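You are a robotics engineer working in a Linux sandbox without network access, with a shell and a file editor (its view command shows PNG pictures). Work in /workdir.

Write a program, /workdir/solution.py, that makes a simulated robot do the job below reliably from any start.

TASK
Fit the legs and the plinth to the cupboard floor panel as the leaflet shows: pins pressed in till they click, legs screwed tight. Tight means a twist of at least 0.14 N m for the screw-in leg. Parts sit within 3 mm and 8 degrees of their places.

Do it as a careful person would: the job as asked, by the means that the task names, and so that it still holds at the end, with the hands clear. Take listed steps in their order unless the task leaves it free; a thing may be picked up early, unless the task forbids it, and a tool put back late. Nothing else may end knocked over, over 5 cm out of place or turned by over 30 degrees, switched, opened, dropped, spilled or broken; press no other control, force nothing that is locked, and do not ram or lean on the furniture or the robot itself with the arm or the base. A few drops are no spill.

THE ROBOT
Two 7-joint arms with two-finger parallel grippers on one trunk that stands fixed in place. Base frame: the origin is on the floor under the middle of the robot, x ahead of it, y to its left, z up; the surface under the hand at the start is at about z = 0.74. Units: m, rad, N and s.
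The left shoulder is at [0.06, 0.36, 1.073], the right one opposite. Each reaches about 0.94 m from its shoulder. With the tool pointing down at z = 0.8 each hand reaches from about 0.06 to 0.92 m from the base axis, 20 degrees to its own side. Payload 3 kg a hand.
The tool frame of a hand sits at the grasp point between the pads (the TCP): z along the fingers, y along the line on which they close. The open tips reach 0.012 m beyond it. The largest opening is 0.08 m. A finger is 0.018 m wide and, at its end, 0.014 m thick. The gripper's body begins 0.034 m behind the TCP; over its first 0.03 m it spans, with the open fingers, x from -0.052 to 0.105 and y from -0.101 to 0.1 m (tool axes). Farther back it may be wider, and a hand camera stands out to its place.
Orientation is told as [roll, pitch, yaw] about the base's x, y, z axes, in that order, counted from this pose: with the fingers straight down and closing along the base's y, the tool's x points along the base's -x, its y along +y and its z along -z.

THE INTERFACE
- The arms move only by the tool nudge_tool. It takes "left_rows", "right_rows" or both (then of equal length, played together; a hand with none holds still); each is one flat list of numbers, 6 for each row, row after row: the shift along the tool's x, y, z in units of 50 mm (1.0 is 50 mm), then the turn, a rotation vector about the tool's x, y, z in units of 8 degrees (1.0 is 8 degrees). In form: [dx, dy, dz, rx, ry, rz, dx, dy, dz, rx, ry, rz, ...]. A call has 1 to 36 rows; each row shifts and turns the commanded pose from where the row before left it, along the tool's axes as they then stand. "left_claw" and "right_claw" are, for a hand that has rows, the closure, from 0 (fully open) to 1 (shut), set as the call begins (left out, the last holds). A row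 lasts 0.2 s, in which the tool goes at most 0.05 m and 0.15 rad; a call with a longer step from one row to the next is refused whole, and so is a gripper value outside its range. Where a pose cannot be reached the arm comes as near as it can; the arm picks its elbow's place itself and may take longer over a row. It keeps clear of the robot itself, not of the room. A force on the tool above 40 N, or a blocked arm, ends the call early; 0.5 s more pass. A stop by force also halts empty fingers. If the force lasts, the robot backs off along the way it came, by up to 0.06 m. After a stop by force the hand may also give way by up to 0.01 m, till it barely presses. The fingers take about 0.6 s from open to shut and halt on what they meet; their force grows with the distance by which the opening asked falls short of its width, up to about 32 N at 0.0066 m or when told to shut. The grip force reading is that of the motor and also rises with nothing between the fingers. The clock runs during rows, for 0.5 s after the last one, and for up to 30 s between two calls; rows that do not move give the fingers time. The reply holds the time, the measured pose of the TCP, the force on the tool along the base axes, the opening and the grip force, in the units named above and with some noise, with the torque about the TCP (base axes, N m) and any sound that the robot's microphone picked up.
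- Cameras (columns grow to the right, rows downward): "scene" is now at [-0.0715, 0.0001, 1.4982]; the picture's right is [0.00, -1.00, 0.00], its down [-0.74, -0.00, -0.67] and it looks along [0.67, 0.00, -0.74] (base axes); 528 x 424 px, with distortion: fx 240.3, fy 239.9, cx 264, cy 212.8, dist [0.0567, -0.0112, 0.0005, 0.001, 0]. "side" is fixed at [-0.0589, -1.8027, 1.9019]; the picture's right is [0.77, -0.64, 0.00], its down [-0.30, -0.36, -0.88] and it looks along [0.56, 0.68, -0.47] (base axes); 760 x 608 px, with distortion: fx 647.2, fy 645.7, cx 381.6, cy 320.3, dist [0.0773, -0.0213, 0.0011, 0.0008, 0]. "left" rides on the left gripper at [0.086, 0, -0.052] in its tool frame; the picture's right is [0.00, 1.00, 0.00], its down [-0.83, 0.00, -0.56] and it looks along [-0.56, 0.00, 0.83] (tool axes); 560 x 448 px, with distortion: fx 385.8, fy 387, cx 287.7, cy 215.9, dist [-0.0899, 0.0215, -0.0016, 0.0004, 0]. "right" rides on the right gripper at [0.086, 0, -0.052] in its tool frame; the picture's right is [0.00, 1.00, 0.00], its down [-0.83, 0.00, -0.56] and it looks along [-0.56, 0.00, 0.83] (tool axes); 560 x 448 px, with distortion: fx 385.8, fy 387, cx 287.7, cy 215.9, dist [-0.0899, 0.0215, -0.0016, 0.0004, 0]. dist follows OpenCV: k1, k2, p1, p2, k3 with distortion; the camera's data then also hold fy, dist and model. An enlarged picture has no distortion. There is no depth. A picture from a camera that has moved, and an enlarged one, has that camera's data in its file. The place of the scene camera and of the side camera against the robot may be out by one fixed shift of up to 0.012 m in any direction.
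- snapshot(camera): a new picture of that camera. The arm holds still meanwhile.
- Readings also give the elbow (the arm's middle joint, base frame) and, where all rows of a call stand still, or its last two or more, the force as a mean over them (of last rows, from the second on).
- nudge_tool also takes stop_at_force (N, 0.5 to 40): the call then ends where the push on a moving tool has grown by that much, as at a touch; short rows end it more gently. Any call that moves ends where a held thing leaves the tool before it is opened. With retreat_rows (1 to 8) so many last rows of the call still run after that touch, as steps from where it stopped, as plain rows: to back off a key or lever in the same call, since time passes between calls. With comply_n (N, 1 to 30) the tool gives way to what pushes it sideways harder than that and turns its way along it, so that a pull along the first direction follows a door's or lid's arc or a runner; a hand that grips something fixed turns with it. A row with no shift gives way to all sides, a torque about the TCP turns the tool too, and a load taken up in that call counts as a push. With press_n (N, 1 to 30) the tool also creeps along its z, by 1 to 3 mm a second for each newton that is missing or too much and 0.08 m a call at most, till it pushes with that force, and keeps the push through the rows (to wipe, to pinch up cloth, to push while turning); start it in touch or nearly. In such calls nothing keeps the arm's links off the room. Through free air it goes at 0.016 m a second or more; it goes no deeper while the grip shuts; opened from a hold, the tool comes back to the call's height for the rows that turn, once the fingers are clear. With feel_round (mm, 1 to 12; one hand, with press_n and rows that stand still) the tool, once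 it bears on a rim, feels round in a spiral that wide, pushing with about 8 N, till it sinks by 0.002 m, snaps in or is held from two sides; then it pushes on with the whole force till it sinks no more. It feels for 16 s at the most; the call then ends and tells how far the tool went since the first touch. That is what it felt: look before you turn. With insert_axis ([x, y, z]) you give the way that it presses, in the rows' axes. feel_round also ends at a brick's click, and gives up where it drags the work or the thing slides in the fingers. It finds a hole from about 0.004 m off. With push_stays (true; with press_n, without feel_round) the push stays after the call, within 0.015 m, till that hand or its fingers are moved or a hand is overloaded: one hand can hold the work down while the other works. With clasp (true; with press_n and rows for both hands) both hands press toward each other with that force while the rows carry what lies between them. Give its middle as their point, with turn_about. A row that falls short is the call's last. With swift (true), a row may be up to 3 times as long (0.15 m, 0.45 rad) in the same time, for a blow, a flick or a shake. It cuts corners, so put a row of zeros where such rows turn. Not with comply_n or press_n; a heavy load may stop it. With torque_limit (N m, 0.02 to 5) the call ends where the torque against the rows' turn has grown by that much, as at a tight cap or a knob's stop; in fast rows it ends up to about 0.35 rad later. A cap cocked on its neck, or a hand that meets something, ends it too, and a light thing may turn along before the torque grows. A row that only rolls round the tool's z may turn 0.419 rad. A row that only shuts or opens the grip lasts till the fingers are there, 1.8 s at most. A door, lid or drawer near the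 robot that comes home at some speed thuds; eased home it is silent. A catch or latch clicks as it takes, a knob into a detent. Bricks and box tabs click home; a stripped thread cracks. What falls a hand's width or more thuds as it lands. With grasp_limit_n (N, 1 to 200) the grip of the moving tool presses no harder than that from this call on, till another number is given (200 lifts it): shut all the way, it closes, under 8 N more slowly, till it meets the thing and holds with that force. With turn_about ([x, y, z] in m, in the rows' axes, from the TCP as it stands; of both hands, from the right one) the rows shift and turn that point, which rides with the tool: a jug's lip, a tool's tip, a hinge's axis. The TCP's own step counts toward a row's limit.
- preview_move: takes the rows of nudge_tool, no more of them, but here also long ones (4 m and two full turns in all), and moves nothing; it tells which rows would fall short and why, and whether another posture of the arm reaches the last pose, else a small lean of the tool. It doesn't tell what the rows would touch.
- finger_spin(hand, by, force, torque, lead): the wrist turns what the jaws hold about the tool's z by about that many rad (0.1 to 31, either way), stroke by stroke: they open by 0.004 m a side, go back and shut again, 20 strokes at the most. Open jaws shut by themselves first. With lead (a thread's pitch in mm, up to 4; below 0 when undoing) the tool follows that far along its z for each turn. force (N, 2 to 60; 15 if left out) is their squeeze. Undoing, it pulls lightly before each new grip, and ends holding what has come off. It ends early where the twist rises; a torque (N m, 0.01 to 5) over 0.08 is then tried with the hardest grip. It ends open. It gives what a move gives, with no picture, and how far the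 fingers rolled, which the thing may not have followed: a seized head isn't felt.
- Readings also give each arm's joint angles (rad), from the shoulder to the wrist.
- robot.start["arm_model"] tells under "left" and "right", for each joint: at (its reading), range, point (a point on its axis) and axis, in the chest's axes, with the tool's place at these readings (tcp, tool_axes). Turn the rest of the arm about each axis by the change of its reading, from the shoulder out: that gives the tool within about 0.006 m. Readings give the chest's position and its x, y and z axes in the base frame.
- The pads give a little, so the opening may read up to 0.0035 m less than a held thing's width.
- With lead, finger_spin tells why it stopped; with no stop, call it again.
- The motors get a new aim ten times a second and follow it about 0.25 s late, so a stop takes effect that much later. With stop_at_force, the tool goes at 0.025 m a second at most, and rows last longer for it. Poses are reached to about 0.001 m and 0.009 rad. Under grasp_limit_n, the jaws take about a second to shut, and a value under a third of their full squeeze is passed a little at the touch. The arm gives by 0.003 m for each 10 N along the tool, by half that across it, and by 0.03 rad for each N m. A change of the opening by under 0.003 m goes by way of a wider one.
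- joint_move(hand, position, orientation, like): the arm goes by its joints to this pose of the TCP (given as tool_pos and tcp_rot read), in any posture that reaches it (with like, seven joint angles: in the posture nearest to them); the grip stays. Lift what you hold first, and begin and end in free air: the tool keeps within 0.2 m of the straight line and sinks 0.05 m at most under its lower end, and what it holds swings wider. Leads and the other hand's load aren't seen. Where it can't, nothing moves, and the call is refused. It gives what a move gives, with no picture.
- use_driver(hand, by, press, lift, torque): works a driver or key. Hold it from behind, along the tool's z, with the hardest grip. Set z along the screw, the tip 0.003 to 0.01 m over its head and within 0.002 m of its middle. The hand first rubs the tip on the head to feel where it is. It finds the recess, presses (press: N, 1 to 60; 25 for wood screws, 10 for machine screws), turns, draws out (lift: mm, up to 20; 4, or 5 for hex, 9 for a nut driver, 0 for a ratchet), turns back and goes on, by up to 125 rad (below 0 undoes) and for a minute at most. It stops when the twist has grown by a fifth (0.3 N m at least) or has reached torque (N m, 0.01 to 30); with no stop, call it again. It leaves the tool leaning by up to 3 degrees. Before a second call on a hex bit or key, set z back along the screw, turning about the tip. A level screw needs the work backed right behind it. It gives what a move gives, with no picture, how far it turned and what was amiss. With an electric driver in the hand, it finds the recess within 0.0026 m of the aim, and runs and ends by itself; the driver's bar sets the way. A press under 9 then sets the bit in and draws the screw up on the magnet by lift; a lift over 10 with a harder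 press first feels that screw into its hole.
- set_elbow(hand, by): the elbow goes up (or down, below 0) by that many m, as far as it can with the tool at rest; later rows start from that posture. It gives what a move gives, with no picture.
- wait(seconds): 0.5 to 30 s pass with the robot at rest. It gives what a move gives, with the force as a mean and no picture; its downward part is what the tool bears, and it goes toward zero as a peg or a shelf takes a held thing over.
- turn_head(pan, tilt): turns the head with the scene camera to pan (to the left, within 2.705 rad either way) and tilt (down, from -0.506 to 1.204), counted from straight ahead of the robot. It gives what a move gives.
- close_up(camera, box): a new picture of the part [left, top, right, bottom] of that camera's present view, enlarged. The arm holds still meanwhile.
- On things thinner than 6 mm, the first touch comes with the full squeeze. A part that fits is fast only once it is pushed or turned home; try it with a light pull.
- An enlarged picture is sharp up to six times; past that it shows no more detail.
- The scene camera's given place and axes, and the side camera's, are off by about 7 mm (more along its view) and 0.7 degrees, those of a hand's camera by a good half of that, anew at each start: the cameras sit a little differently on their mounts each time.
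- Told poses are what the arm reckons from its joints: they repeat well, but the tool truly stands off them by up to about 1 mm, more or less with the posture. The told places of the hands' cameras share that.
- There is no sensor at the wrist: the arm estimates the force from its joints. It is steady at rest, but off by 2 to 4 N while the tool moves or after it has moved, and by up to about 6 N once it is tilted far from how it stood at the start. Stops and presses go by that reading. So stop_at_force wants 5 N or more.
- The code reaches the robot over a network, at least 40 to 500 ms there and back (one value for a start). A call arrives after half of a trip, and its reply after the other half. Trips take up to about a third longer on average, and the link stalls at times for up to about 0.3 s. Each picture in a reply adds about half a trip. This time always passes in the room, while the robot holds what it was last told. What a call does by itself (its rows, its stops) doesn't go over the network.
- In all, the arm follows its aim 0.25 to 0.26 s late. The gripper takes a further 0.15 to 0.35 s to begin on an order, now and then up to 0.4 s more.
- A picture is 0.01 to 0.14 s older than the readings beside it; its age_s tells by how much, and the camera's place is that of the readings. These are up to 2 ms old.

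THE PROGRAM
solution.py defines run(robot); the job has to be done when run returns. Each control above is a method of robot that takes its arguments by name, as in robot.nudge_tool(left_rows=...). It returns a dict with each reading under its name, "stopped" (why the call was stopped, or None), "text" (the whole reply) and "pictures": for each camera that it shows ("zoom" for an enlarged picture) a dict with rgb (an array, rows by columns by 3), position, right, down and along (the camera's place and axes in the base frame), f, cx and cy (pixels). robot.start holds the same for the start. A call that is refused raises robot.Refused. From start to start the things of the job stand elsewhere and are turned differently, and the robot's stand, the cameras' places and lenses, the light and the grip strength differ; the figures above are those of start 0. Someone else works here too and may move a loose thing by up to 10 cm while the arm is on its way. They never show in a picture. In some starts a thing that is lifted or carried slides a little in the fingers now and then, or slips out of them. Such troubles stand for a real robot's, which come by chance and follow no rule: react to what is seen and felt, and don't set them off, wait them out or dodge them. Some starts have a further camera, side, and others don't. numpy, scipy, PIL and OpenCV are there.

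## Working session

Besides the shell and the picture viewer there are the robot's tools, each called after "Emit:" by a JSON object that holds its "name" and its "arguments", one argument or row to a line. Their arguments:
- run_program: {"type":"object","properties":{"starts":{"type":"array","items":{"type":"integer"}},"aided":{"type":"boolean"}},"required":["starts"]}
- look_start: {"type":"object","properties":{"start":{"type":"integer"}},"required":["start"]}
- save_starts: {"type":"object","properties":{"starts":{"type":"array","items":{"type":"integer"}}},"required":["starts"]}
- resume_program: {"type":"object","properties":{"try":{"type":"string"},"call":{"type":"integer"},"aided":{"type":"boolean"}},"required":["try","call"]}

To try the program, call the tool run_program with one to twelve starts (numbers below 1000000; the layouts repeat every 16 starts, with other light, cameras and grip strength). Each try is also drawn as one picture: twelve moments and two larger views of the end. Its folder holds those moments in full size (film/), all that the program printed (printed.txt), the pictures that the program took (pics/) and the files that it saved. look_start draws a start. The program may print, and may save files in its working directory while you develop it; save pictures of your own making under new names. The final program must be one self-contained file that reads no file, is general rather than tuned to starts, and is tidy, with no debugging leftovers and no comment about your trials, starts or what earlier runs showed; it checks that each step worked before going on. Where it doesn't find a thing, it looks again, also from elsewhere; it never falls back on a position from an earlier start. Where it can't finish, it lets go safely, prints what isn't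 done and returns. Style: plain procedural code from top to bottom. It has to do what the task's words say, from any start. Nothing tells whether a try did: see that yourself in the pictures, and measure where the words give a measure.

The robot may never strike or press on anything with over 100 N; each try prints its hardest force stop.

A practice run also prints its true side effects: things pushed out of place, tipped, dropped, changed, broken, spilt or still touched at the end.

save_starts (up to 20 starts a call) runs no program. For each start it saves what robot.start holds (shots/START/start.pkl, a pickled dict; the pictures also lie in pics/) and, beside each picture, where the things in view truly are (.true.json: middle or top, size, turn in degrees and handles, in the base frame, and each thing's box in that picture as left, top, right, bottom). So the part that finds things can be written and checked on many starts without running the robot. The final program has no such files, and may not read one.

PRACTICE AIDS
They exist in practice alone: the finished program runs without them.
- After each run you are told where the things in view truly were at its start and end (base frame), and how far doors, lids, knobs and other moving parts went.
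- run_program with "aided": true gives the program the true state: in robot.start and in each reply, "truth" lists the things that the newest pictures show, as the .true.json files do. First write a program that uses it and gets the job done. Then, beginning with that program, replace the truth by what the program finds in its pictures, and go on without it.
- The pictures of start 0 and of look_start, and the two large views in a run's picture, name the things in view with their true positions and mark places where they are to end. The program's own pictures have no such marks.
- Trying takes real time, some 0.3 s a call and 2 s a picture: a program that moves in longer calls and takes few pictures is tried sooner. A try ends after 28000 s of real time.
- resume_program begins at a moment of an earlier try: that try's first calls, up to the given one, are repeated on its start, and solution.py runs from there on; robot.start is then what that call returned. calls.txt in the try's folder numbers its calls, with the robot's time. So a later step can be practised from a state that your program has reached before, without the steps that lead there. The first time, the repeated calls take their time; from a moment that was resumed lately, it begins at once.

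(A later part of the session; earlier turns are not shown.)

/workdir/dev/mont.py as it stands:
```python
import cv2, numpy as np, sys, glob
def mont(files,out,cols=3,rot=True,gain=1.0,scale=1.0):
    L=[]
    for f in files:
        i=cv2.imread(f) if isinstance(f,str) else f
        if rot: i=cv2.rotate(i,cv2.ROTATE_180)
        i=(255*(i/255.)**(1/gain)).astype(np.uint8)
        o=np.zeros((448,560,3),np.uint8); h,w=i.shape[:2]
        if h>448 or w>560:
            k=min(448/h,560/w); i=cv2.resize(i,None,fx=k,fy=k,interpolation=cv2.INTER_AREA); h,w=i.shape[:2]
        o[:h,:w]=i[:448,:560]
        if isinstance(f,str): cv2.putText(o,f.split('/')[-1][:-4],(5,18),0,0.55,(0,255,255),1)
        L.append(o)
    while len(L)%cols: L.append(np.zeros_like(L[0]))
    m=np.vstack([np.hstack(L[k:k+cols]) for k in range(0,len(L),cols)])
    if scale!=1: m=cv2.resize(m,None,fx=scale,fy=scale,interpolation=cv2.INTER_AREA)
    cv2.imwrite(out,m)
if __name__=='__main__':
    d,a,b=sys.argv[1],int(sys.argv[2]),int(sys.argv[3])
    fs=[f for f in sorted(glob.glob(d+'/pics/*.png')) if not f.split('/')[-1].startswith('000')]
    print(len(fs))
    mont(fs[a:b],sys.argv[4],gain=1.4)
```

Emit:
{"name": "run_program", "arguments": {
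  "starts": [15],
  "aided": true
}}

```text
start 15: the program ran to its end; ended at 93 s after 48 calls; force stops 0; side effects: none; picture: runs/004_start15/film.png
truly, at the start (base frame, m): leg socket middle [0.475, 0.286, 0.767], turned -86.0 degrees; leg socket middle [0.464, 0.16, 0.768], turned -51.0 degrees; leg socket middle [0.668, 0.307, 0.762], turned -20.0 degrees; leg socket middle [0.582, 0.199, 0.767], turned -84.0 degrees; grey ring clip middle [0.776, 0.267, 0.747], turned -179.0 degrees; grey ring clip middle [0.683, 0.197, 0.747], turned 45.0 degrees; short oak plinth middle [0.747, -0.02, 0.789], turned -90.0 degrees; orange locking pin middle [0.711, -0.112, 0.747], turned 101.0 degrees; orange locking pin middle [0.74, -0.301, 0.754], turned -53.0 degrees; orange locking pin middle [0.51, -0.179, 0.754], turned 83.0 degrees; orange locking pin middle [0.419, -0.175, 0.754], turned -61.0 degrees; screw-in leg middle [0.613, -0.192, 0.784], turned 63.0 degrees; screw-in leg middle [0.438, -0.052, 0.784], turned 33.0 degrees; screw-in leg middle [0.471, -0.377, 0.784], turned 2.0 degrees; screw-in leg middle [0.55, -0.325, 0.789], turned -90.0 degrees; repair wax middle [0.46, -0.45, 0.751], turned -82.0 degrees
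truly, at the end (base frame, m): leg socket middle [0.475, 0.286, 0.767], turned -86.0 degrees; leg socket middle [0.464, 0.16, 0.768], turned -51.0 degrees; leg socket middle [0.668, 0.307, 0.762], turned -20.0 degrees; leg socket middle [0.582, 0.199, 0.767], turned -84.0 degrees; grey ring clip middle [0.776, 0.267, 0.747], turned -179.0 degrees; grey ring clip middle [0.683, 0.197, 0.747], turned 45.0 degrees; short oak plinth middle [0.747, -0.02, 0.789], turned -90.0 degrees; orange locking pin middle [0.711, -0.112, 0.747], turned 101.0 degrees; orange locking pin middle [0.74, -0.301, 0.754], turned -53.0 degrees; orange locking pin middle [0.51, -0.179, 0.754], turned 83.0 degrees; screw-in leg middle [0.613, -0.192, 0.784], turned 63.0 degrees; screw-in leg middle [0.438, -0.052, 0.784], turned 33.0 degrees; screw-in leg middle [0.471, -0.377, 0.784], turned 2.0 degrees; screw-in leg middle [0.55, -0.325, 0.789], turned -90.0 degrees; yellow cross screwdriver middle [0.606, 0.675, 0.833], turned -90.0 degrees
, 1.847, 0.534]
right [ 0.4833 -0.02    1.0035] err [ 1.1 -0.7 -0. ] [0.0, 0.003, -0.002] None [-1.2, 0.0, 0.1] [0.473, 0.066, 0.204, 2.171, -0.014, 0.909, 0.686]
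right [ 0.5804 -0.0907  1.0402] err [ 0.3 -0.3 -0. ] [0.002, 0.203, 1.304] None [-0.4, -1.9, -1.1] [0.337, 0.229, 0.197, 1.831, -0.194, 1.241, -0.695]
right [0.5804 0.0507 1.0402] err [ 0.3 -0.7  0.3] [-0.002, 0.202, -1.309] None [1.1, 0.8, -0.2] [0.604, 0.337, 0.023, 1.717, 0.213, 1.028, 1.827]
right [0.6482 0.0241 1.113 ] err [-17.3   6.6 -19.5] [0.01, 0.274, -2.107] None [2.6, 0.0, 0.5] [1.599, 1.204, -1.728, 1.599, 1.433, 1.569, 2.07]
right [ 0.5  -0.2   1.05] err [ 51.2 -28.  -11.5] [-0.024, 0.013, 0.288] None [0.6, -1.2, -0.1] [1.756, 1.021, -1.789, 2.161, 0.972, 1.426, -0.71]
right [ 0.45 -0.1   1.  ] err [ 24.8 -48.  -13.5] [-0.026, 0.011, 0.286] None [0.3, -0.6, -1.6] [2.054, 1.136, -1.773, 2.346, 1.094, 1.4, -0.579]
left [0.45 0.25 1.  ] err [12.7 18.4 88.2] [-0.026, -0.866, -2.093] None [1.7, -1.0, -0.1] [1.845, 0.293, -2.028, 2.206, 0.806, 1.799, -2.517]
right [ 0.45 -0.1   1.  ] err [ 25.5 -47.4 -13.6] [0.009, 0.024, 1.862] None [0.1, -0.4, 0.8] [2.126, 0.846, -1.752, 2.372, 0.894, 1.178, -2.033]
right [ 0.45 -0.1   1.  ] err [ 24.9 -47.5 -12.8] [-0.01, -0.028, -1.284] None [0.3, 0.2, -1.0] [2.0, 1.353, -1.808, 2.328, 1.222, 1.58, 0.927]
right [ 0.45 -0.1   1.  ] err [ 25.  -48.1 -13.4] [-0.025, 0.009, 0.293] None [-0.8, 0.2, -1.1] [2.056, 1.131, -1.772, 2.347, 1.094, 1.395, -0.588]
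left [0.45 0.25 1.1 ] err [13.5 15.4 88.3] [0.028, 0.018, -0.537] None [-0.1, -2.5, -1.4] [2.023, 0.972, -2.238, 2.175, 0.679, 1.658, -0.951]
left [0.6 0.4 1.2] err [ 61.8 -87.1  87.1] [0.035, 0.307, -0.532] None [0.2, -2.6, 1.0] [0.456, 0.82, -1.185, 0.436, 0.641, 2.327, -0.71]
left [0.7 0.2 1.2] err [-42.7  74.5  84.4] [0.031, 0.305, -0.533] None [0.4, -1.5, -0.1] [0.449, 0.696, -0.693, 0.524, 0.262, 2.257, -0.559]
left [0.5 0.4 1.2] err [ 90.6 149.3  92.2] [0.032, 0.306, -0.534] None [-1.0, -2.1, 0.8] [0.457, 0.3, -0.901, 1.21, -0.037, 1.89, -0.986]
right [ 0.6 -0.4  1.2] err [105.6  14.   -7.9] [-0.026, 0.311, 0.281] None [0.1, -0.1, -1.0] [0.518, 0.925, -1.339, 0.775, 0.735, 2.119, -0.653]
right [ 0.7 -0.2  1.2] err [  15.6 -123.4   -9.8] [-0.026, 0.309, 0.285] None [-0.7, 0.3, -1.3] [0.38, 0.948, -1.107, 0.476, 0.726, 2.204, -0.44]
right [ 0.5 -0.4  1.2] err [  80.8 -171.8   -2.9] [-0.023, 0.307, 0.286] None [-0.3, 1.2, -0.8] [0.792, 0.642, -1.536, 1.492, 0.37, 1.758, -1.025]
real 72.59768772125244
```

```bash
cd /workdir; head -14 runs/004_start15/printed.txt | cut -c1-260; python3 - <<'E'
import sys; sys.path.insert(0,'dev')
from mont import mont
import pickle
L=pickle.load(open('runs/004_start15/log.pkl','rb'))
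print([t for t,r in L])
ims=[list(r['pictures'].values())[0]['rgb'][:,:,::-1] for t,r in L if t!='panel']
mont(ims[:6],'v/a.png',gain=1.4)
mont(ims[6:10],'v/b.png',gain=1.4,cols=2)
print(L[0][1].keys())
print(L[0][1]['truth'])
E
```

```text
{'name': 'leg socket', 'centre': [0.475, 0.286, 0.767], 'size': [0.056, 0.075, 0.045], 'yaw': -86.0, 'tilt': 0, 'foot_top_z': [0.745, 0.79]}
right [ 0.45 -0.45  1.05] err [-0.3  0.5 -0.1] [0.0, 0.0, 0.0] None [-1.3, 0.9, 0.4] [-0.009, -0.436, -0.208, 2.567, -0.103, 1.004, -0.141]
left [ 0.6114 -0.02    1.0692] err [-0.2  1.4 -0.9] [0.002, 0.497, 0.002] None [0.1, -2.6, 0.3] [0.386, 0.801, 0.26, 0.871, 0.094, 1.902, 0.621]
left [ 0.4833 -0.02    1.0035] err [0.1 0.3 0.1] [-0.004, 0.0, 0.003] None [0.6, -2.4, 0.0] [0.454, 0.14, 0.283, 2.082, -0.045, 0.923, 0.766]
left [0.5804 0.0507 1.0402] err [ 0.6  0.2 -0.4] [-0.004, 0.201, -1.302] None [-2.0, -3.2, 1.4] [0.302, 0.3, 0.305, 1.738, -0.225, 1.279, -0.618]
left [ 0.5804 -0.0907  1.0402] err [ 0.2  0.7 -0.5] [-0.004, 0.195, 1.305] None [0.7, -0.6, 0.9] [0.614, 0.412, 0.07, 1.611, 0.175, 1.045, 1.901]
left [ 0.6482 -0.0641  1.113 ] err [-22.6  -7.2 -24.8] [-0.011, 0.271, 2.028] None [-0.6, -0.7, 0.8] [1.58, 1.232, -1.714, 1.51, 1.471, 1.59, 2.07]
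left [0.7833 0.066  0.9908] err [-130.3 -125.    77.3] [-0.012, 0.271, 2.056] None [0.1, -1.7, 0.6] [1.501, 1.307, -1.726, 1.468, 1.557, 1.609, 2.073]
left [ 0.7599 -0.0029  0.9559] err [-162.2 -102.5   75.1] [0.023, -0.03, 1.032] None [0.5, -1.7, 2.0] [1.504, 1.342, -1.693, 1.265, 1.349, 1.765, 1.23]
left [0.5  0.2  1.05] err [-20.2  -1.3  86.1] [0.031, 0.016, -0.545] None [-0.7, -3.2, 0.3] [1.948, 1.152, -2.086, 2.171, 0.901, 1.696, -0.93]
left [0.45 0.45 1.05] err [115.4 -11.6  95.1] [0.026, 0.021, -0.543] None [-1.7, -2.1, 1.3] [1.393, 0.848, -1.932, 1.997, 0.75, 1.52, -1.272]
right [ 0.6114 -0.02    1.0692] err [ 0.4 -1.3  0.9] [-0.003, 0.497, -0.002] None [-0.2, -0.8, -3.1] [0.37, 0.679, 0.171, 1.058, 0.138, 1.847, 0.534]
right [ 0.4833 -0.02    1.0035] err [ 1.1 -0.7 -0. ] [0.0, 0.003, -0.002] None [-1.2, 0.0, 0.1] [0.473, 0.066, 0.204, 2.171, -0.014, 0.909, 0.686]
right [ 0.5804 -0.0907  1.0402] err [ 0.3 -0.3 -0. ] [0.002, 0.203, 1.304] None [-0.4, -1.9, -1.1] [0.337, 0.229, 0.197, 1.831, -0.194, 1.241, -0.695]
['panel', 'panel', 'panel', 'panel', 'panel', 'plinthback', 'plinthback', 'plinthback', 'panel', 'panel', 'panel', 'panel', 'panel', 'hand', 'hand', 'hand', 'env', 'env', 'env', 'env']
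dict_keys(['stopped', 'text', '1.56 times; it has an f, cx and cy of its own', 'truth', 'pictures'])
[{'name': 'leg socket', 'centre': [0.475, 0.286, 0.767], 'size': [0.056, 0.075, 0.045], 'yaw': -86.0, 'tilt': 0, 'foot_top_z': [0.745, 0.79]}, {'name': 'leg socket', 'centre': [0.464, 0.16, 0.768], 'size': [0.056, 0.075, 0.045], 'yaw': -51.0, 'tilt': 2, 'foot_top_z': [0.744, 0.793]}, {'name': 'leg socket', 'centre': [0.668, 0.307, 0.762], 'size': [0.056, 0.075, 0.045], 'yaw': -20.0, 'tilt': 0, 'foot_top_z': [0.74, 0.785]}, {'name': 'leg socket', 'centre': [0.582, 0.199, 0.767], 'size': [0.056, 0.075, 0.045], 'yaw': -84.0, 'tilt': 0, 'foot_top_z': [0.745, 0.79]}, {'name': 'grey ring clip', 'centre': [0.776, 0.267, 0.747], 'size': [0.047, 0.069, 0.014], 'yaw': -179.0, 'tilt': 0, 'foot_top_z': [0.74, 0.754]}, {'name': 'grey ring clip', 'centre': [0.683, 0.197, 0.747], 'size': [0.047, 0.069, 0.014], 'yaw': 45.0, 'tilt': 0, 'foot_top_z': [0.74, 0.754]}, {'name': 'short oak plinth', 'centre': [0.747, -0.02, 0.789], 'size': [0.296, 0.034, 0.098], 'yaw': -90.0, 'tilt': 0, 'foot_top_z': [0.74, 0.838]}, {'name': 'orange locking pin', 'centre': [0.711, -0.112, 0.747], 'size': [0.014, 0.014, 0.028], 'yaw': 101.0, 'tilt': 91, 'foot_top_z': [0.737, 0.757]}, {'name': 'orange locking pin', 'centre': [0.74, -0.301, 0.754], 'size': [0.014, 0.014, 0.028], 'yaw': -53.0, 'tilt': 0, 'foot_top_z': [0.74, 0.768]}, {'name': 'orange locking pin', 'centre': [0.51, -0.179, 0.754], 'size': [0.014, 0.014, 0.028], 'yaw': 83.0, 'tilt': 0, 'foot_top_z': [0.74, 0.768]}, {'name': 'orange locking pin', 'centre': [0.419, -0.175, 0.754], 'size': [0.014, 0.014, 0.028], 'yaw': -61.0, 'tilt': 0, 'foot_top_z': [0.74, 0.768]}, {'name': 'screw-in leg', 'centre': [0.613, -0.192, 0.784], 'size': [0.056, 0.056, 0.088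], 'yaw': 63.0, 'tilt': 0, 'foot_top_z': [0.74, 0.828]}, {'name': 'screw-in leg', 'centre': [0.438, -0.052, 0.784], 'size': [0.056, 0.056, 0.088], 'yaw': 33.0, 'tilt': 0, 'foot_top_z': [0.74, 0.828]}, {'name': 'screw-in leg', 'centre': [0.471, -0.377, 0.784], 'size': [0.056, 0.056, 0.088], 'yaw': 2.0, 'tilt': 0, 'foot_top_z': [0.74, 0.828]}, {'name': 'screw-in leg', 'centre': [0.55, -0.325, 0.789], 'size': [0.056, 0.056, 0.088], 'yaw': -90.0, 'tilt': 0, 'foot_top_z': [0.745, 0.833]}, {'name': 'repair wax', 'centre': [0.46, -0.45, 0.751], 'size': [0.052, 0.052, 0.023], 'yaw': -82.0, 'tilt': 0, 'foot_top_z': [0.74, 0.763]}]
```

View /workdir/v/a.png

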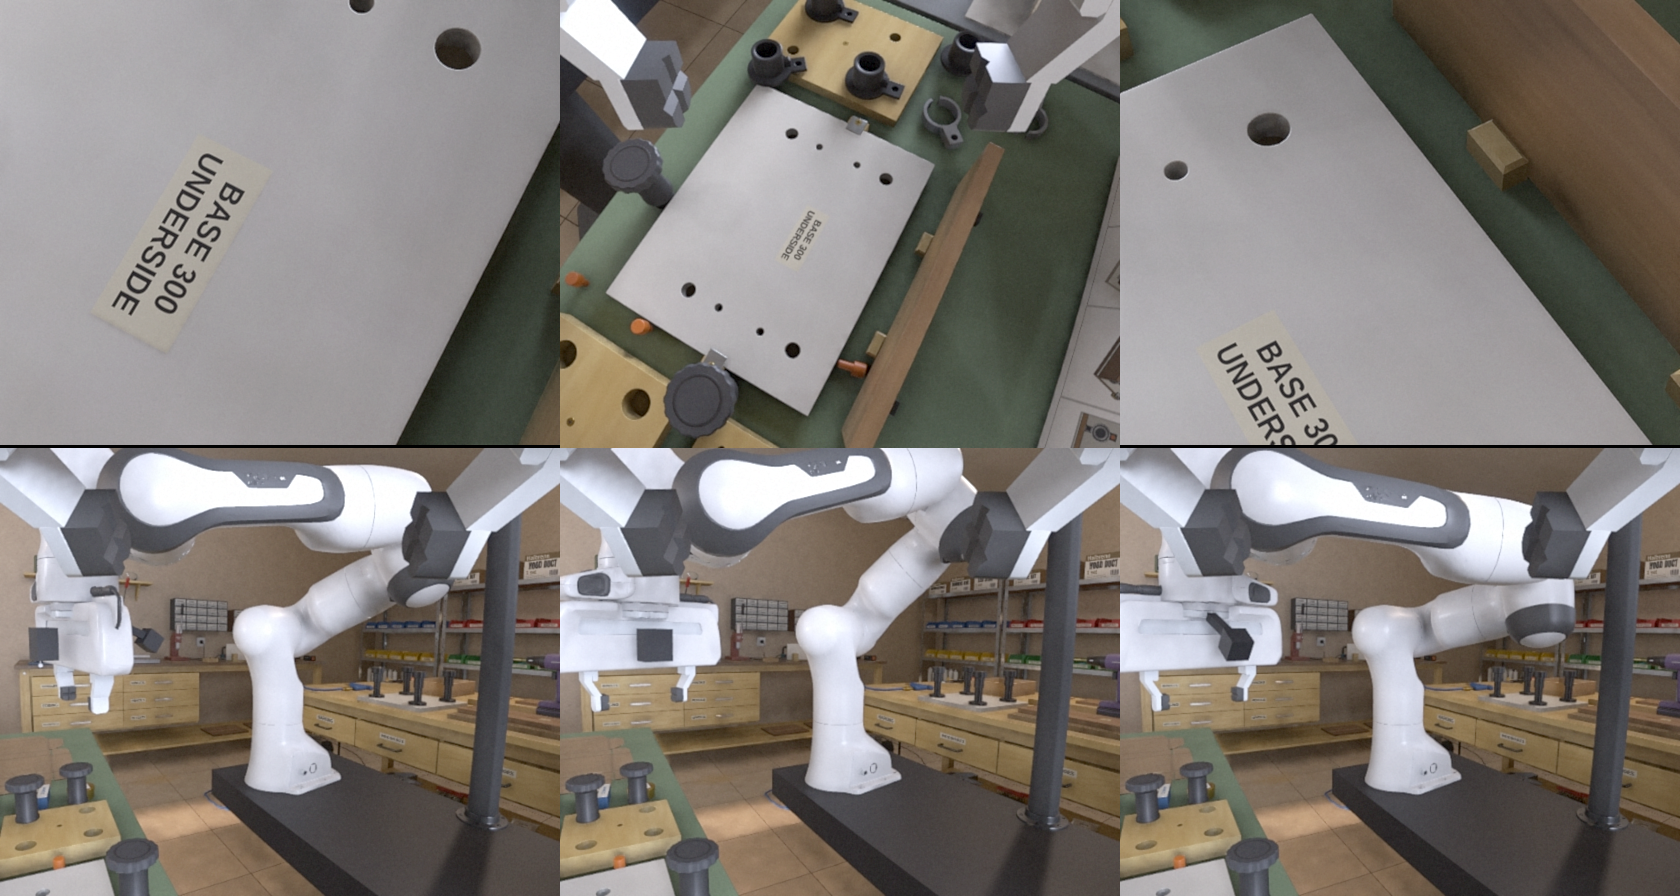

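View /workdir/v/b.png

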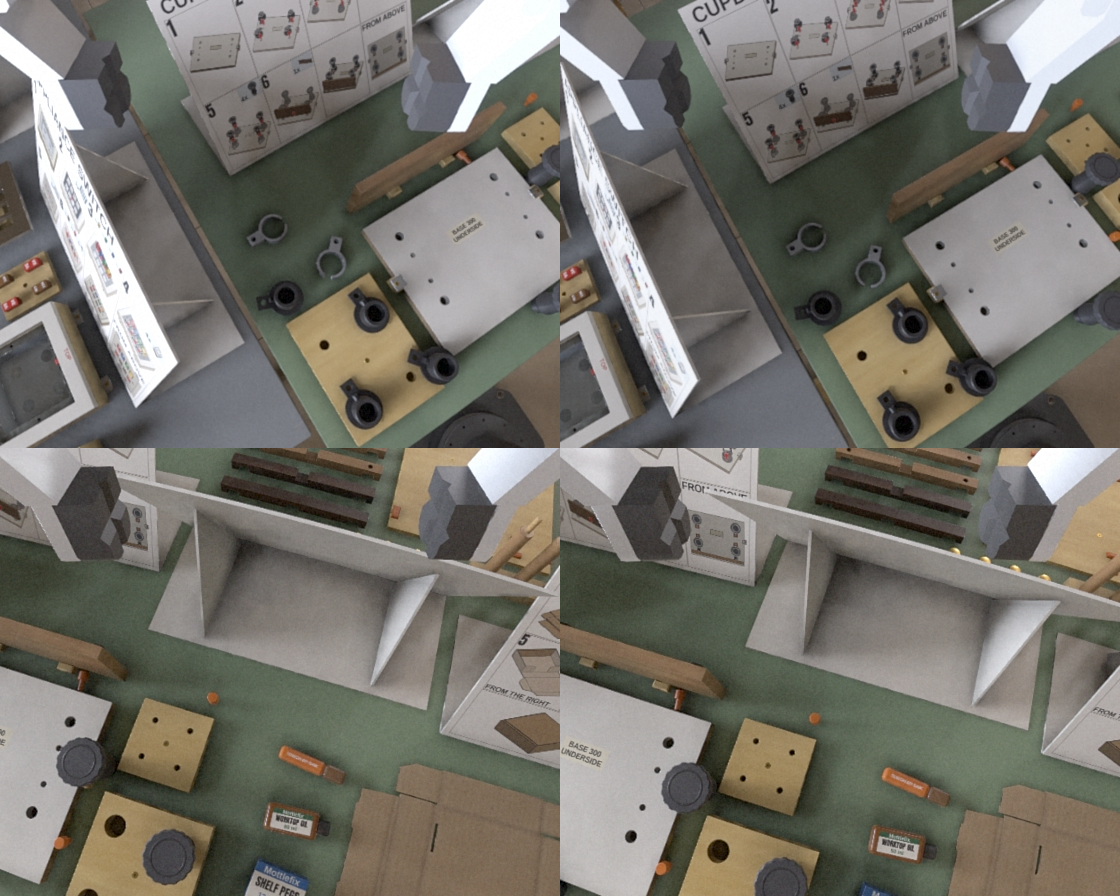

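```bash
cd /workdir; python3 - <<'E'
import pickle,numpy as np
np.set_printoptions(precision=4,suppress=True,linewidth=200)
for s in range(16):
    st=pickle.load(open(f'shots/{s}/start.pkl','rb'))
    for h in('left','right'):
        p=st['pictures'][h]; m=st['arm_model'][h]
        Rt=np.array(m['tool_axes']).T; t=np.array(m['tcp'])+st['chest position']
        Rc=np.array([p['right'],p['down'],p['along']]).T
        print(s,h,t,Rt.T@(p['position']-t),Rt.T@Rc[:,2],Rt.T@Rc[:,0],p['f'],p['cx'],p['cy'],p['dist'][:2],p['rgb'].shape[:2])
    print('    ',st['chest position'],st['arm_model']['left']['point'][0],st['pictures']['scene']['position'],list(st['pictures']), st['left_joint angles'],st.get('head pan, tilt'))
E
python3 - <<'E'
import sys; sys.path.insert(0,'/workdir/dev')
from mont import mont
mont([f'/workdir/shots/{s}/pics/000_{h}.png' for s,h in ((5,'left'),(5,'right'),(6,'right'),(9,'right'),(11,'left'),(11,'right'),(1,'right'),(13,'left'),(4,'right'))],'/workdir/v/a.png',gain=1.3)
E
```

```text
0 left [0.4889 0.181  1.0491] [ 0.0868 -0.     -0.0528] [-0.5626 -0.0003  0.8266] [-0.0002  1.      0.0002] 385.8 287.7 215.9 [-0.0899  0.0215] (448, 560)
0 right [ 0.5761 -0.2328  1.0559] [ 0.086   0.0004 -0.0522] [-0.563  -0.0006  0.8264] [-0.0004  1.      0.0004] 385.8 287.7 215.9 [-0.0899  0.0215] (448, 560)
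     [-0.0, -0.0001, 1.073] [0.06, 0.36, 0.0] [-0.0715  0.0001  1.4982] ['scene', 'right', 'left', 'side'] [0.279, -0.223, 0.112, 2.377, 0.028, 0.986, 0.372] [0.002, 0.834]
1 left [0.5213 0.2033 1.0518] [ 0.0865 -0.0005 -0.0527] [-0.5643  0.0003  0.8255] [ 0.0006  1.     -0.    ] 385.8 287.7 215.9 [-0.0899  0.0215] (448, 560)
1 right [ 0.4577 -0.2352  1.0756] [ 0.0864  0.0002 -0.0519] [-0.5643  0.0003  0.8255] [0.0006 1.     0.0001] 385.8 287.7 215.9 [-0.0899  0.0215] (448, 560)
     [0.0, 0.0002, 1.0731] [0.06, 0.36, 0.0] [-0.0703 -0.0031  1.4999] ['scene', 'right', 'left', 'side'] [0.239, -0.157, 0.086, 2.302, 0.016, 0.998, 0.314] [-0.033, 0.815]
2 left [0.5375 0.2045 0.9983] [ 0.0867 -0.0004 -0.053 ] [-0.5628 -0.0009  0.8266] [-0.0003  1.      0.0008] 385.8 287.7 215.9 [-0.0899  0.0215] (448, 560)
2 right [ 0.6074 -0.3151  1.0579] [ 0.0865  0.0004 -0.0522] [-0.5629 -0.0008  0.8266] [-0.0004  1.      0.0007] 385.8 287.7 215.9 [-0.0899  0.0215] (448, 560)
     [0.0, 0.0, 1.0729] [0.06, 0.36, 0.0] [-0.0729 -0.0069  1.4966] ['scene', 'right', 'left', 'side'] [0.206, -0.044, 0.108, 2.321, 0.005, 0.862, 0.312] [-0.077, 0.852]
3 left [0.4998 0.2704 1.0559] [ 0.086  -0.0003 -0.0528] [-0.5611 -0.0004  0.8277] [-0.0009  1.     -0.0001] 385.8 287.7 215.9 [-0.0899  0.0215] (448, 560)
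3 right [ 0.5055 -0.2197  0.9875] [ 0.0868 -0.0002 -0.0522] [-0.5613 -0.0001  0.8276] [-0.0007  1.     -0.0003] 385.8 287.7 215.9 [-0.0899  0.0215] (448, 560)
     [-0.0001, -0.0001, 1.0729] [0.06, 0.36, 0.0] [0.8446 1.2412 2.1482] ['scene', 'right', 'left', 'side'] [0.091, -0.279, 0.105, 2.416, 0.035, 1.005, 0.171] None
4 left [0.4814 0.0598 1.0382] [ 0.086   0.0003 -0.053 ] [-0.5635  0.0007  0.8261] [-0.0001  1.     -0.0009] 385.8 287.7 215.9 [-0.0899  0.0215] (448, 560)
4 right [ 0.4595 -0.3726  1.069 ] [ 0.0866 -0.0007 -0.0522] [-0.5636  0.0007  0.8261] [-0.      1.     -0.0008] 385.8 287.7 215.9 [-0.0899  0.0215] (448, 560)
     [0.0001, 0.0, 1.073] [0.06, 0.36, 0.0] [ 1.1229 -1.9942  2.1895] ['scene', 'right', 'left', 'side'] [0.513, -0.054, 0.105, 2.222, 0.005, 0.972, 0.613] None
5 left [0.5482 0.2537 1.0347] [ 0.0865 -0.0003 -0.0526] [-0.5631 -0.0017  0.8265] [-0.0024  1.      0.0005] 385.8 287.7 215.9 [-0.0899  0.0215] (448, 560)
5 right [ 0.5473 -0.1781  1.0169] [ 0.0867  0.0002 -0.0519] [-0.5631 -0.0019  0.8264] [-0.0022  1.      0.0007] 385.8 287.7 215.9 [-0.0899  0.0215] (448, 560)
     [-0.0, -0.0, 1.0731] [0.06, 0.36, 0.0] [1.1393 1.6581 1.9716] ['scene', 'right', 'left', 'side'] [0.115, -0.101, 0.098, 2.288, 0.012, 0.953, 0.206] None
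6 left [0.4539 0.3286 1.0769] [ 0.086  -0.0004 -0.0529] [-0.5622  0.0014  0.827 ] [ 0.0014  1.     -0.0007] 385.8 287.7 215.9 [-0.0899  0.0215] (448, 560)
6 right [ 0.6579 -0.1544  1.0281] [ 0.0873 -0.0001 -0.0521] [-0.5623  0.0016  0.8269] [ 0.0016  1.     -0.0008] 385.8 287.7 215.9 [-0.0899  0.0215] (448, 560)
     [0.0, 0.0, 1.0731] [0.06, 0.36, 0.0] [-0.0734  0.0181  1.498 ] ['scene', 'right', 'left', 'side'] [0.045, -0.473, 0.031, 2.534, 0.016, 1.08, 0.066] [0.197, 0.836]
7 left [0.6012 0.1743 1.0393] [ 0.0869  0.0001 -0.0528] [-0.562  -0.0002  0.8271] [0.0002 1.     0.0004] 385.8 287.7 215.9 [-0.0899  0.0215] (448, 560)
7 right [ 0.5059 -0.2476  1.0262] [ 0.086   0.0004 -0.0522] [-0.5621 -0.0001  0.8271] [-0.      1.      0.0002] 385.8 287.7 215.9 [-0.0899  0.0215] (448, 560)
     [0.0001, 0.0, 1.073] [0.06, 0.36, 0.0] [-0.0735 -0.001   1.4954] ['scene', 'right', 'left', 'side'] [0.209, 0.105, 0.124, 2.023, -0.016, 1.018, 0.342] [-0.012, 0.864]
8 left [0.4819 0.0538 1.0411] [ 0.0862 -0.0005 -0.0526] [-0.5617 -0.0004  0.8274] [0.0005 1.     0.0008] 385.8 287.7 215.9 [-0.0899  0.0215] (448, 560)
8 right [ 0.5275 -0.3395  0.9916] [ 0.0873  0.0001 -0.052 ] [-0.5617 -0.0005  0.8273] [0.0005 1.     0.001 ] 385.8 287.7 215.9 [-0.0899  0.0215] (448, 560)
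     [0.0001, 0.0001, 1.073] [0.06, 0.36, 0.0] [-0.0746 -0.0073  1.4943] ['scene', 'right', 'left', 'side'] [0.534, -0.045, 0.093, 2.204, 0.005, 0.983, 0.623] [-0.082, 0.878]
9 left [0.4673 0.3874 1.0283] [ 0.0858 -0.0001 -0.0528] [-0.5624  0.      0.8268] [0.0004 1.     0.0003] 385.8 287.7 215.9 [-0.0899  0.0215] (448, 560)
9 right [ 0.4806 -0.067   0.9843] [ 0.0868 -0.0006 -0.052 ] [-0.5624  0.0001  0.8269] [0.0007 1.     0.0003] 385.8 287.7 215.9 [-0.0899  0.0215] (448, 560)
     [-0.0001, -0.0001, 1.0731] [0.06, 0.36, 0.0] [-0.0648  0.0148  1.511 ] ['scene', 'right', 'left', 'side'] [-0.082, -0.37, 0.014, 2.578, 0.007, 0.934, -0.072] [0.148, 0.702]
10 left [0.6179 0.2495 0.9836] [ 0.0861 -0.0002 -0.0524] [-0.5647 -0.0003  0.8253] [-0.0001  1.      0.0002] 385.8 287.7 215.9 [-0.0899  0.0215] (448, 560)
10 right [ 0.529  -0.2759  1.0584] [ 0.0869 -0.0003 -0.0519] [-0.5648 -0.0002  0.8252] [0.0003 1.     0.0004] 385.8 287.7 215.9 [-0.0899  0.0215] (448, 560)
     [0.0, 0.0, 1.0731] [0.06, 0.36, 0.0] [-0.0712 -0.0075  1.4989] ['scene', 'right', 'left', 'side'] [0.122, 0.162, 0.075, 2.1, -0.016, 0.881, 0.206] [-0.08, 0.826]
11 left [0.4093 0.3269 1.0136] [ 0.0863  0.0001 -0.0526] [-0.5621  0.0005  0.827 ] [ 0.0001  1.     -0.0005] 385.8 287.7 215.9 [-0.0899  0.0215] (448, 560)
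11 right [ 0.4801 -0.0681  1.0464] [ 0.086   0.0001 -0.052 ] [-0.5622  0.0006  0.827 ] [-0.0001  1.     -0.0008] 385.8 287.7 215.9 [-0.0899  0.0215] (448, 560)
     [0.0, -0.0, 1.0731] [0.06, 0.36, 0.0] [ 0.5928 -0.9344  2.2202] ['scene', 'right', 'left', 'side'] [0.01, -0.546, 0.086, 2.761, 0.056, 0.927, 0.051] None
12 left [0.607  0.317  1.0832] [ 0.0868  0.0001 -0.0527] [-0.5624 -0.0021  0.8269] [-0.0027  1.      0.0008] 385.8 287.7 215.9 [-0.0899  0.0215] (448, 560)
12 right [ 0.5217 -0.1438  0.9853] [ 0.0862  0.0007 -0.0521] [-0.5627 -0.0023  0.8267] [-0.0028  1.      0.0007] 385.8 287.7 215.9 [-0.0899  0.0215] (448, 560)
     [0.0001, -0.0001, 1.0731] [0.06, 0.36, 0.0] [-0.0704  0.0093  1.5004] ['scene', 'right', 'left', 'side'] [0.077, -0.007, 0.002, 2.044, 0.0, 1.103, 0.079] [0.099, 0.812]
13 left [0.49   0.1842 1.0785] [ 0.0865  0.0004 -0.0529] [-0.563  -0.0013  0.8265] [-0.0008  1.      0.0011] 385.8 287.7 215.9 [-0.0899  0.0215] (448, 560)
13 right [ 0.5402 -0.3017  0.9892] [ 0.0858 -0.0002 -0.0521] [-0.5631 -0.0015  0.8264] [-0.0008  1.      0.0011] 385.8 287.7 215.9 [-0.0899  0.0215] (448, 560)
     [-0.0, 0.0, 1.0731] [0.06, 0.36, 0.0] [-0.0756 -0.0125  1.4938] ['scene', 'right', 'left', 'side'] [0.25, -0.253, 0.131, 2.328, 0.037, 1.068, 0.36] [-0.141, 0.883]
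14 left [0.5813 0.3116 0.9871] [ 0.086  -0.0001 -0.0531] [-0.5619  0.0002  0.8272] [0.0013 1.     0.0006] 385.8 287.7 215.9 [-0.0899  0.0215] (448, 560)
14 right [ 0.5441 -0.1659  1.0051] [ 0.087   0.     -0.0522] [-0.562   0.0001  0.8271] [0.0011 1.     0.0007] 385.8 287.7 215.9 [-0.0899  0.0215] (448, 560)
     [-0.0001, -0.0004, 1.0729] [0.06, 0.36, 0.0] [ 0.962  -1.5005  1.9445] ['scene', 'right', 'left', 'side'] [0.084, 0.033, 0.009, 2.258, 0.0, 0.85, 0.093] None
15 left [0.6117 0.3008 1.0676] [ 0.0864  0.0003 -0.053 ] [-0.5615 -0.0011  0.8275] [-0.0017  1.      0.0002] 385.8 287.7 215.9 [-0.0899  0.0215] (448, 560)
15 right [ 0.4765 -0.2078  0.9913] [ 0.0859 -0.0003 -0.0521] [-0.5616 -0.0015  0.8275] [-0.002   1.      0.0005] 385.8 287.7 215.9 [-0.0899  0.0215] (448, 560)
     [0.0, -0.0001, 1.0729] [0.06, 0.36, 0.0] [-0.0723 -0.0038  1.4971] ['scene', 'right', 'left', 'side'] [0.038, 0.024, 0.068, 2.047, -0.002, 1.07, 0.108] [-0.042, 0.846]
```

View /workdir/v/a.png

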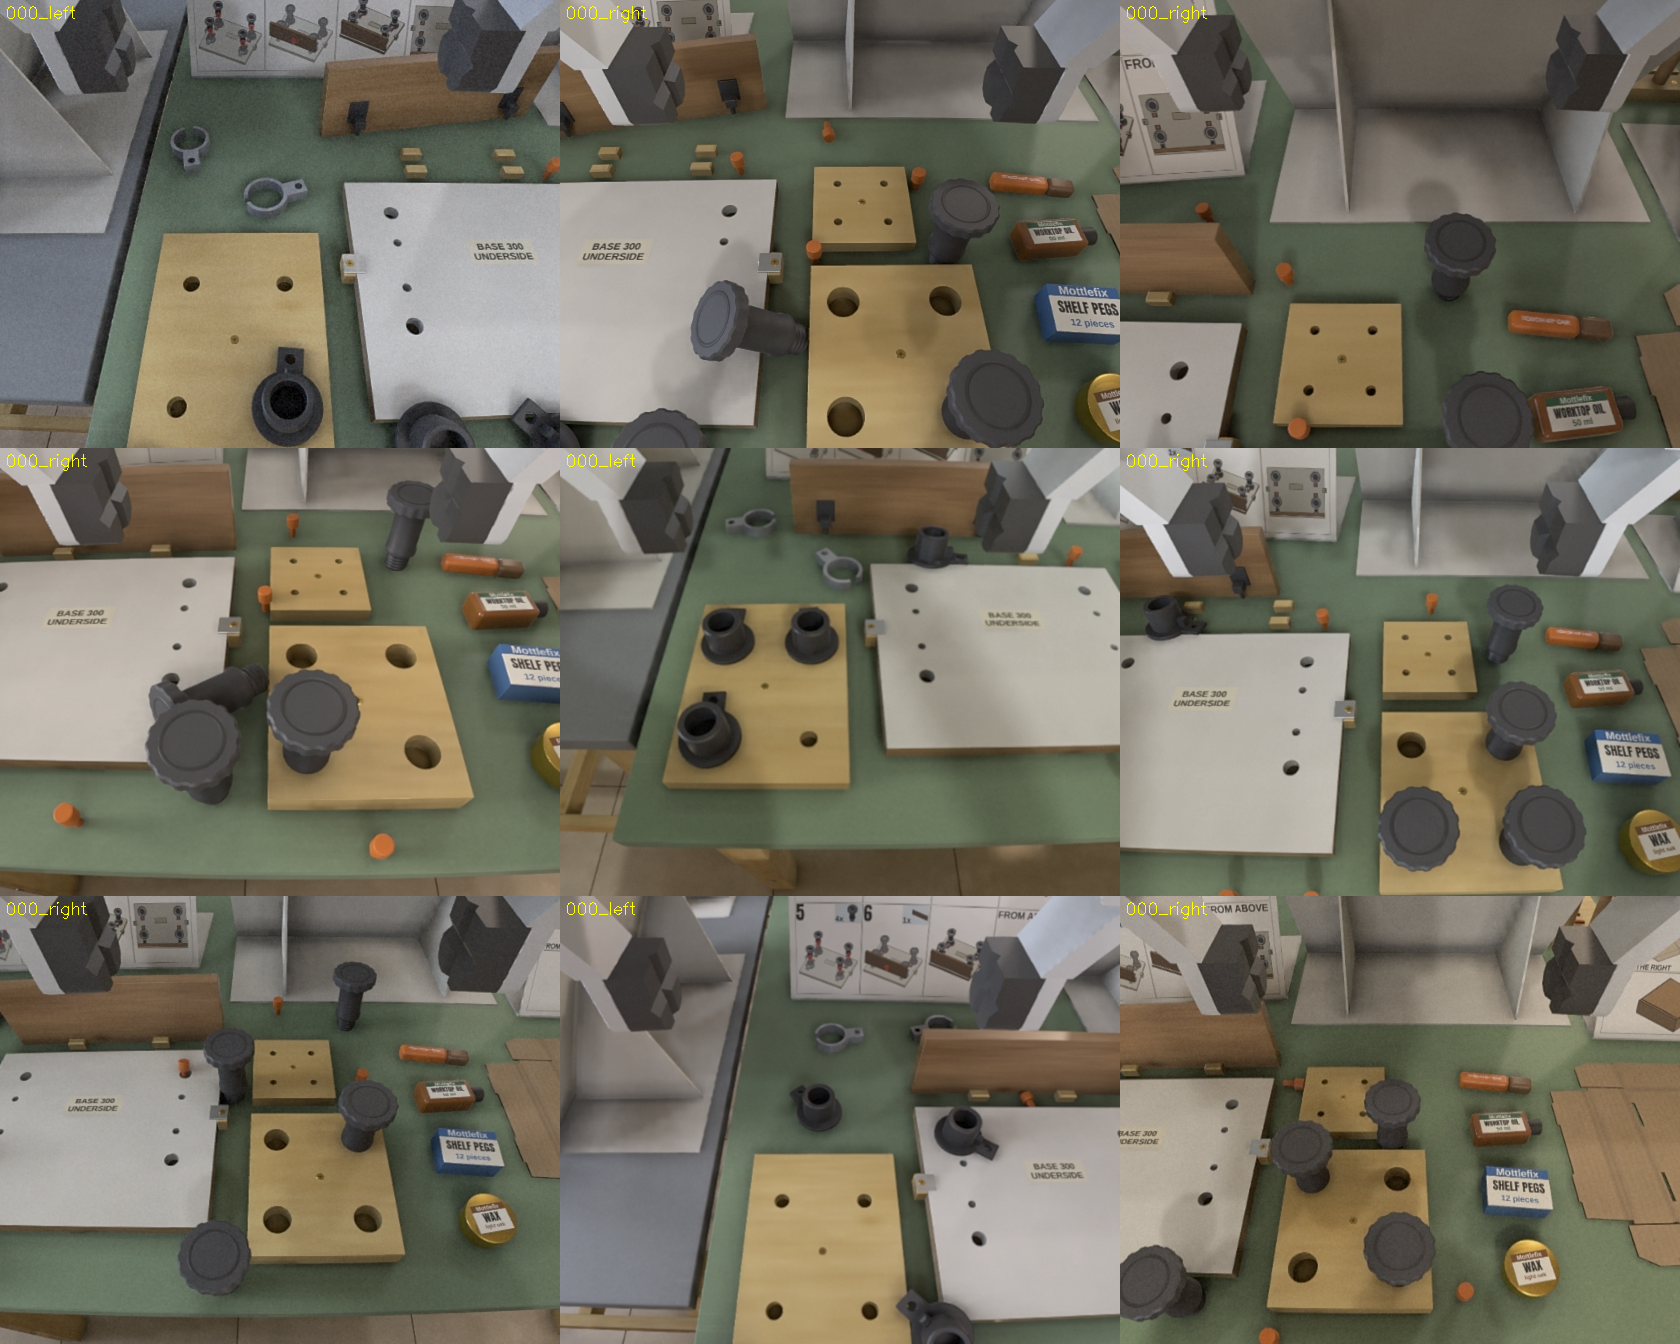

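```bash
cd /workdir; cat > dev/cal0.py <<'E'
import pickle,numpy as np,cv2
from scipy.optimize import least_squares
from scipy.spatial.transform import Rotation as Rot
np.set_printoptions(precision=4,suppress=True,linewidth=200)
L=pickle.load(open('runs/004_start15/log.pkl','rb'))
V=[list(r['pictures'].values())[0] for t,r in L if t=='panel']
hands=[0]*5+[1]*5
def cam(p,d):
    R=np.array([p['right'],p['down'],p['along']]).T; u,s,vt=np.linalg.svd(R);R=u@vt
    return R@Rot.from_rotvec(d[3:]).as_matrix(), p['position']+R@d[:3]
def proj(p,d,X):
    R,t=cam(p,d); q=(X-t)@R
    return np.c_[p['f']*q[:,0]/q[:,2]+p['cx'],p['f']*q[:,1]/q[:,2]+p['cy']]
def back(p,d,uv,z):
    R,t=cam(p,d); r=np.c_[(uv[:,0]-p['cx'])/p['f'],(uv[:,1]-p['cy'])/p['f'],np.ones(len(uv))]@R.T
    return t+r*((z-t[2])/r[:,2])[:,None]
for p in V[:2]+V[5:7]:
    print({k:v for k,v in p.items() if k!='rgb'})
    g=cv2.cvtColor(p['rgb'],cv2.COLOR_RGB2GRAY)
    m=(g<0.6*np.percentile(g,80)).astype(np.uint8)
    n,lab,st,ce=cv2.connectedComponentsWithStats(m)
    k=[i for i in range(1,n) if 40<st[i,4]<600 and st[i,4]>0.65*st[i,2]*st[i,3]]
    print(np.c_[back(p,np.zeros(6),ce[k],0.758),st[k,2]])
E
python3 dev/cal0.py
```

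```text
{'position': array([ 0.56  , -0.018 ,  1.1561]), 'right': array([0.0011, 1.    , 0.0016]), 'down': array([ 0.9952, -0.0013,  0.0983]), 'along': array([ 0.0983,  0.0014, -0.9952]), 'f': 602.3, 'cx': 280.1, 'cy': 222.0, 'age_s': 0.038}
[[ 0.5269 -0.1183  0.758  21.    ]
 [ 0.5283  0.0882  0.758  23.    ]
 [ 0.5632 -0.1188  0.758  11.    ]
 [ 0.5647  0.0877  0.758  12.    ]
 [ 0.6114 -0.1192  0.758  12.    ]
 [ 0.613   0.0875  0.758  12.    ]
 [ 0.6475 -0.1189  0.758  20.    ]
 [ 0.6494  0.0871  0.758  24.    ]]
{'position': array([ 0.3973, -0.0191,  1.056 ]), 'right': array([-0.0013,  1.    , -0.0039]), 'down': array([0.827 , 0.0034, 0.5622]), 'along': array([ 0.5622, -0.0024, -0.827 ]), 'f': 538.7, 'cx': 280.1, 'cy': 221.9, 'age_s': 0.034}
[[ 0.5275 -0.1182  0.758  24.    ]
 [ 0.529   0.0867  0.758  26.    ]
 [ 0.5636 -0.1188  0.758  12.    ]
 [ 0.5653  0.0865  0.758  13.    ]
 [ 0.6113 -0.1188  0.758  12.    ]
 [ 0.6131  0.0862  0.758  12.    ]
 [ 0.6468 -0.1184  0.758  20.    ]
 [ 0.6491  0.086   0.758  22.    ]]
{'position': array([ 0.5612, -0.0214,  1.1571]), 'right': array([ 0.0009,  1.    , -0.0038]), 'down': array([ 0.9951, -0.0006,  0.0982]), 'along': array([ 0.0982, -0.0039, -0.9951]), 'f': 602.3, 'cx': 280.1, 'cy': 222.0, 'age_s': 0.033}
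[[ 0.529  -0.1271  0.758  21.    ]
 [ 0.5297  0.0828  0.758  24.    ]
 [ 0.5661 -0.1277  0.758  12.    ]
 [ 0.5667  0.0827  0.758  13.    ]
 [ 0.5989 -0.0031  0.758   9.    ]
 [ 0.6151 -0.1276  0.758  12.    ]
 [ 0.6157  0.0824  0.758  13.    ]
 [ 0.6521 -0.1276  0.758  23.    ]
 [ 0.6525  0.0823  0.758  23.    ]]
{'position': array([ 0.3984, -0.0205,  1.0559]), 'right': array([ 0.0027,  1.    , -0.0007]), 'down': array([ 0.8295, -0.0018,  0.5584]), 'along': array([ 0.5584, -0.0021, -0.8295]), 'f': 538.7, 'cx': 280.1, 'cy': 221.9, 'age_s': 0.036}
[[ 0.5288 -0.1266  0.758  24.    ]
 [ 0.5298  0.0829  0.758  27.    ]
 [ 0.5659 -0.1272  0.758  12.    ]
 [ 0.5668  0.0826  0.758  13.    ]
 [ 0.6103 -0.0382  0.758   7.    ]
 [ 0.6105 -0.0013  0.758  10.    ]
 [ 0.6149 -0.1274  0.758  11.    ]
 [ 0.6154  0.0822  0.758  12.    ]
 [ 0.6513 -0.1269  0.758  21.    ]
 [ 0.6521  0.0821  0.758  22.    ]]
```

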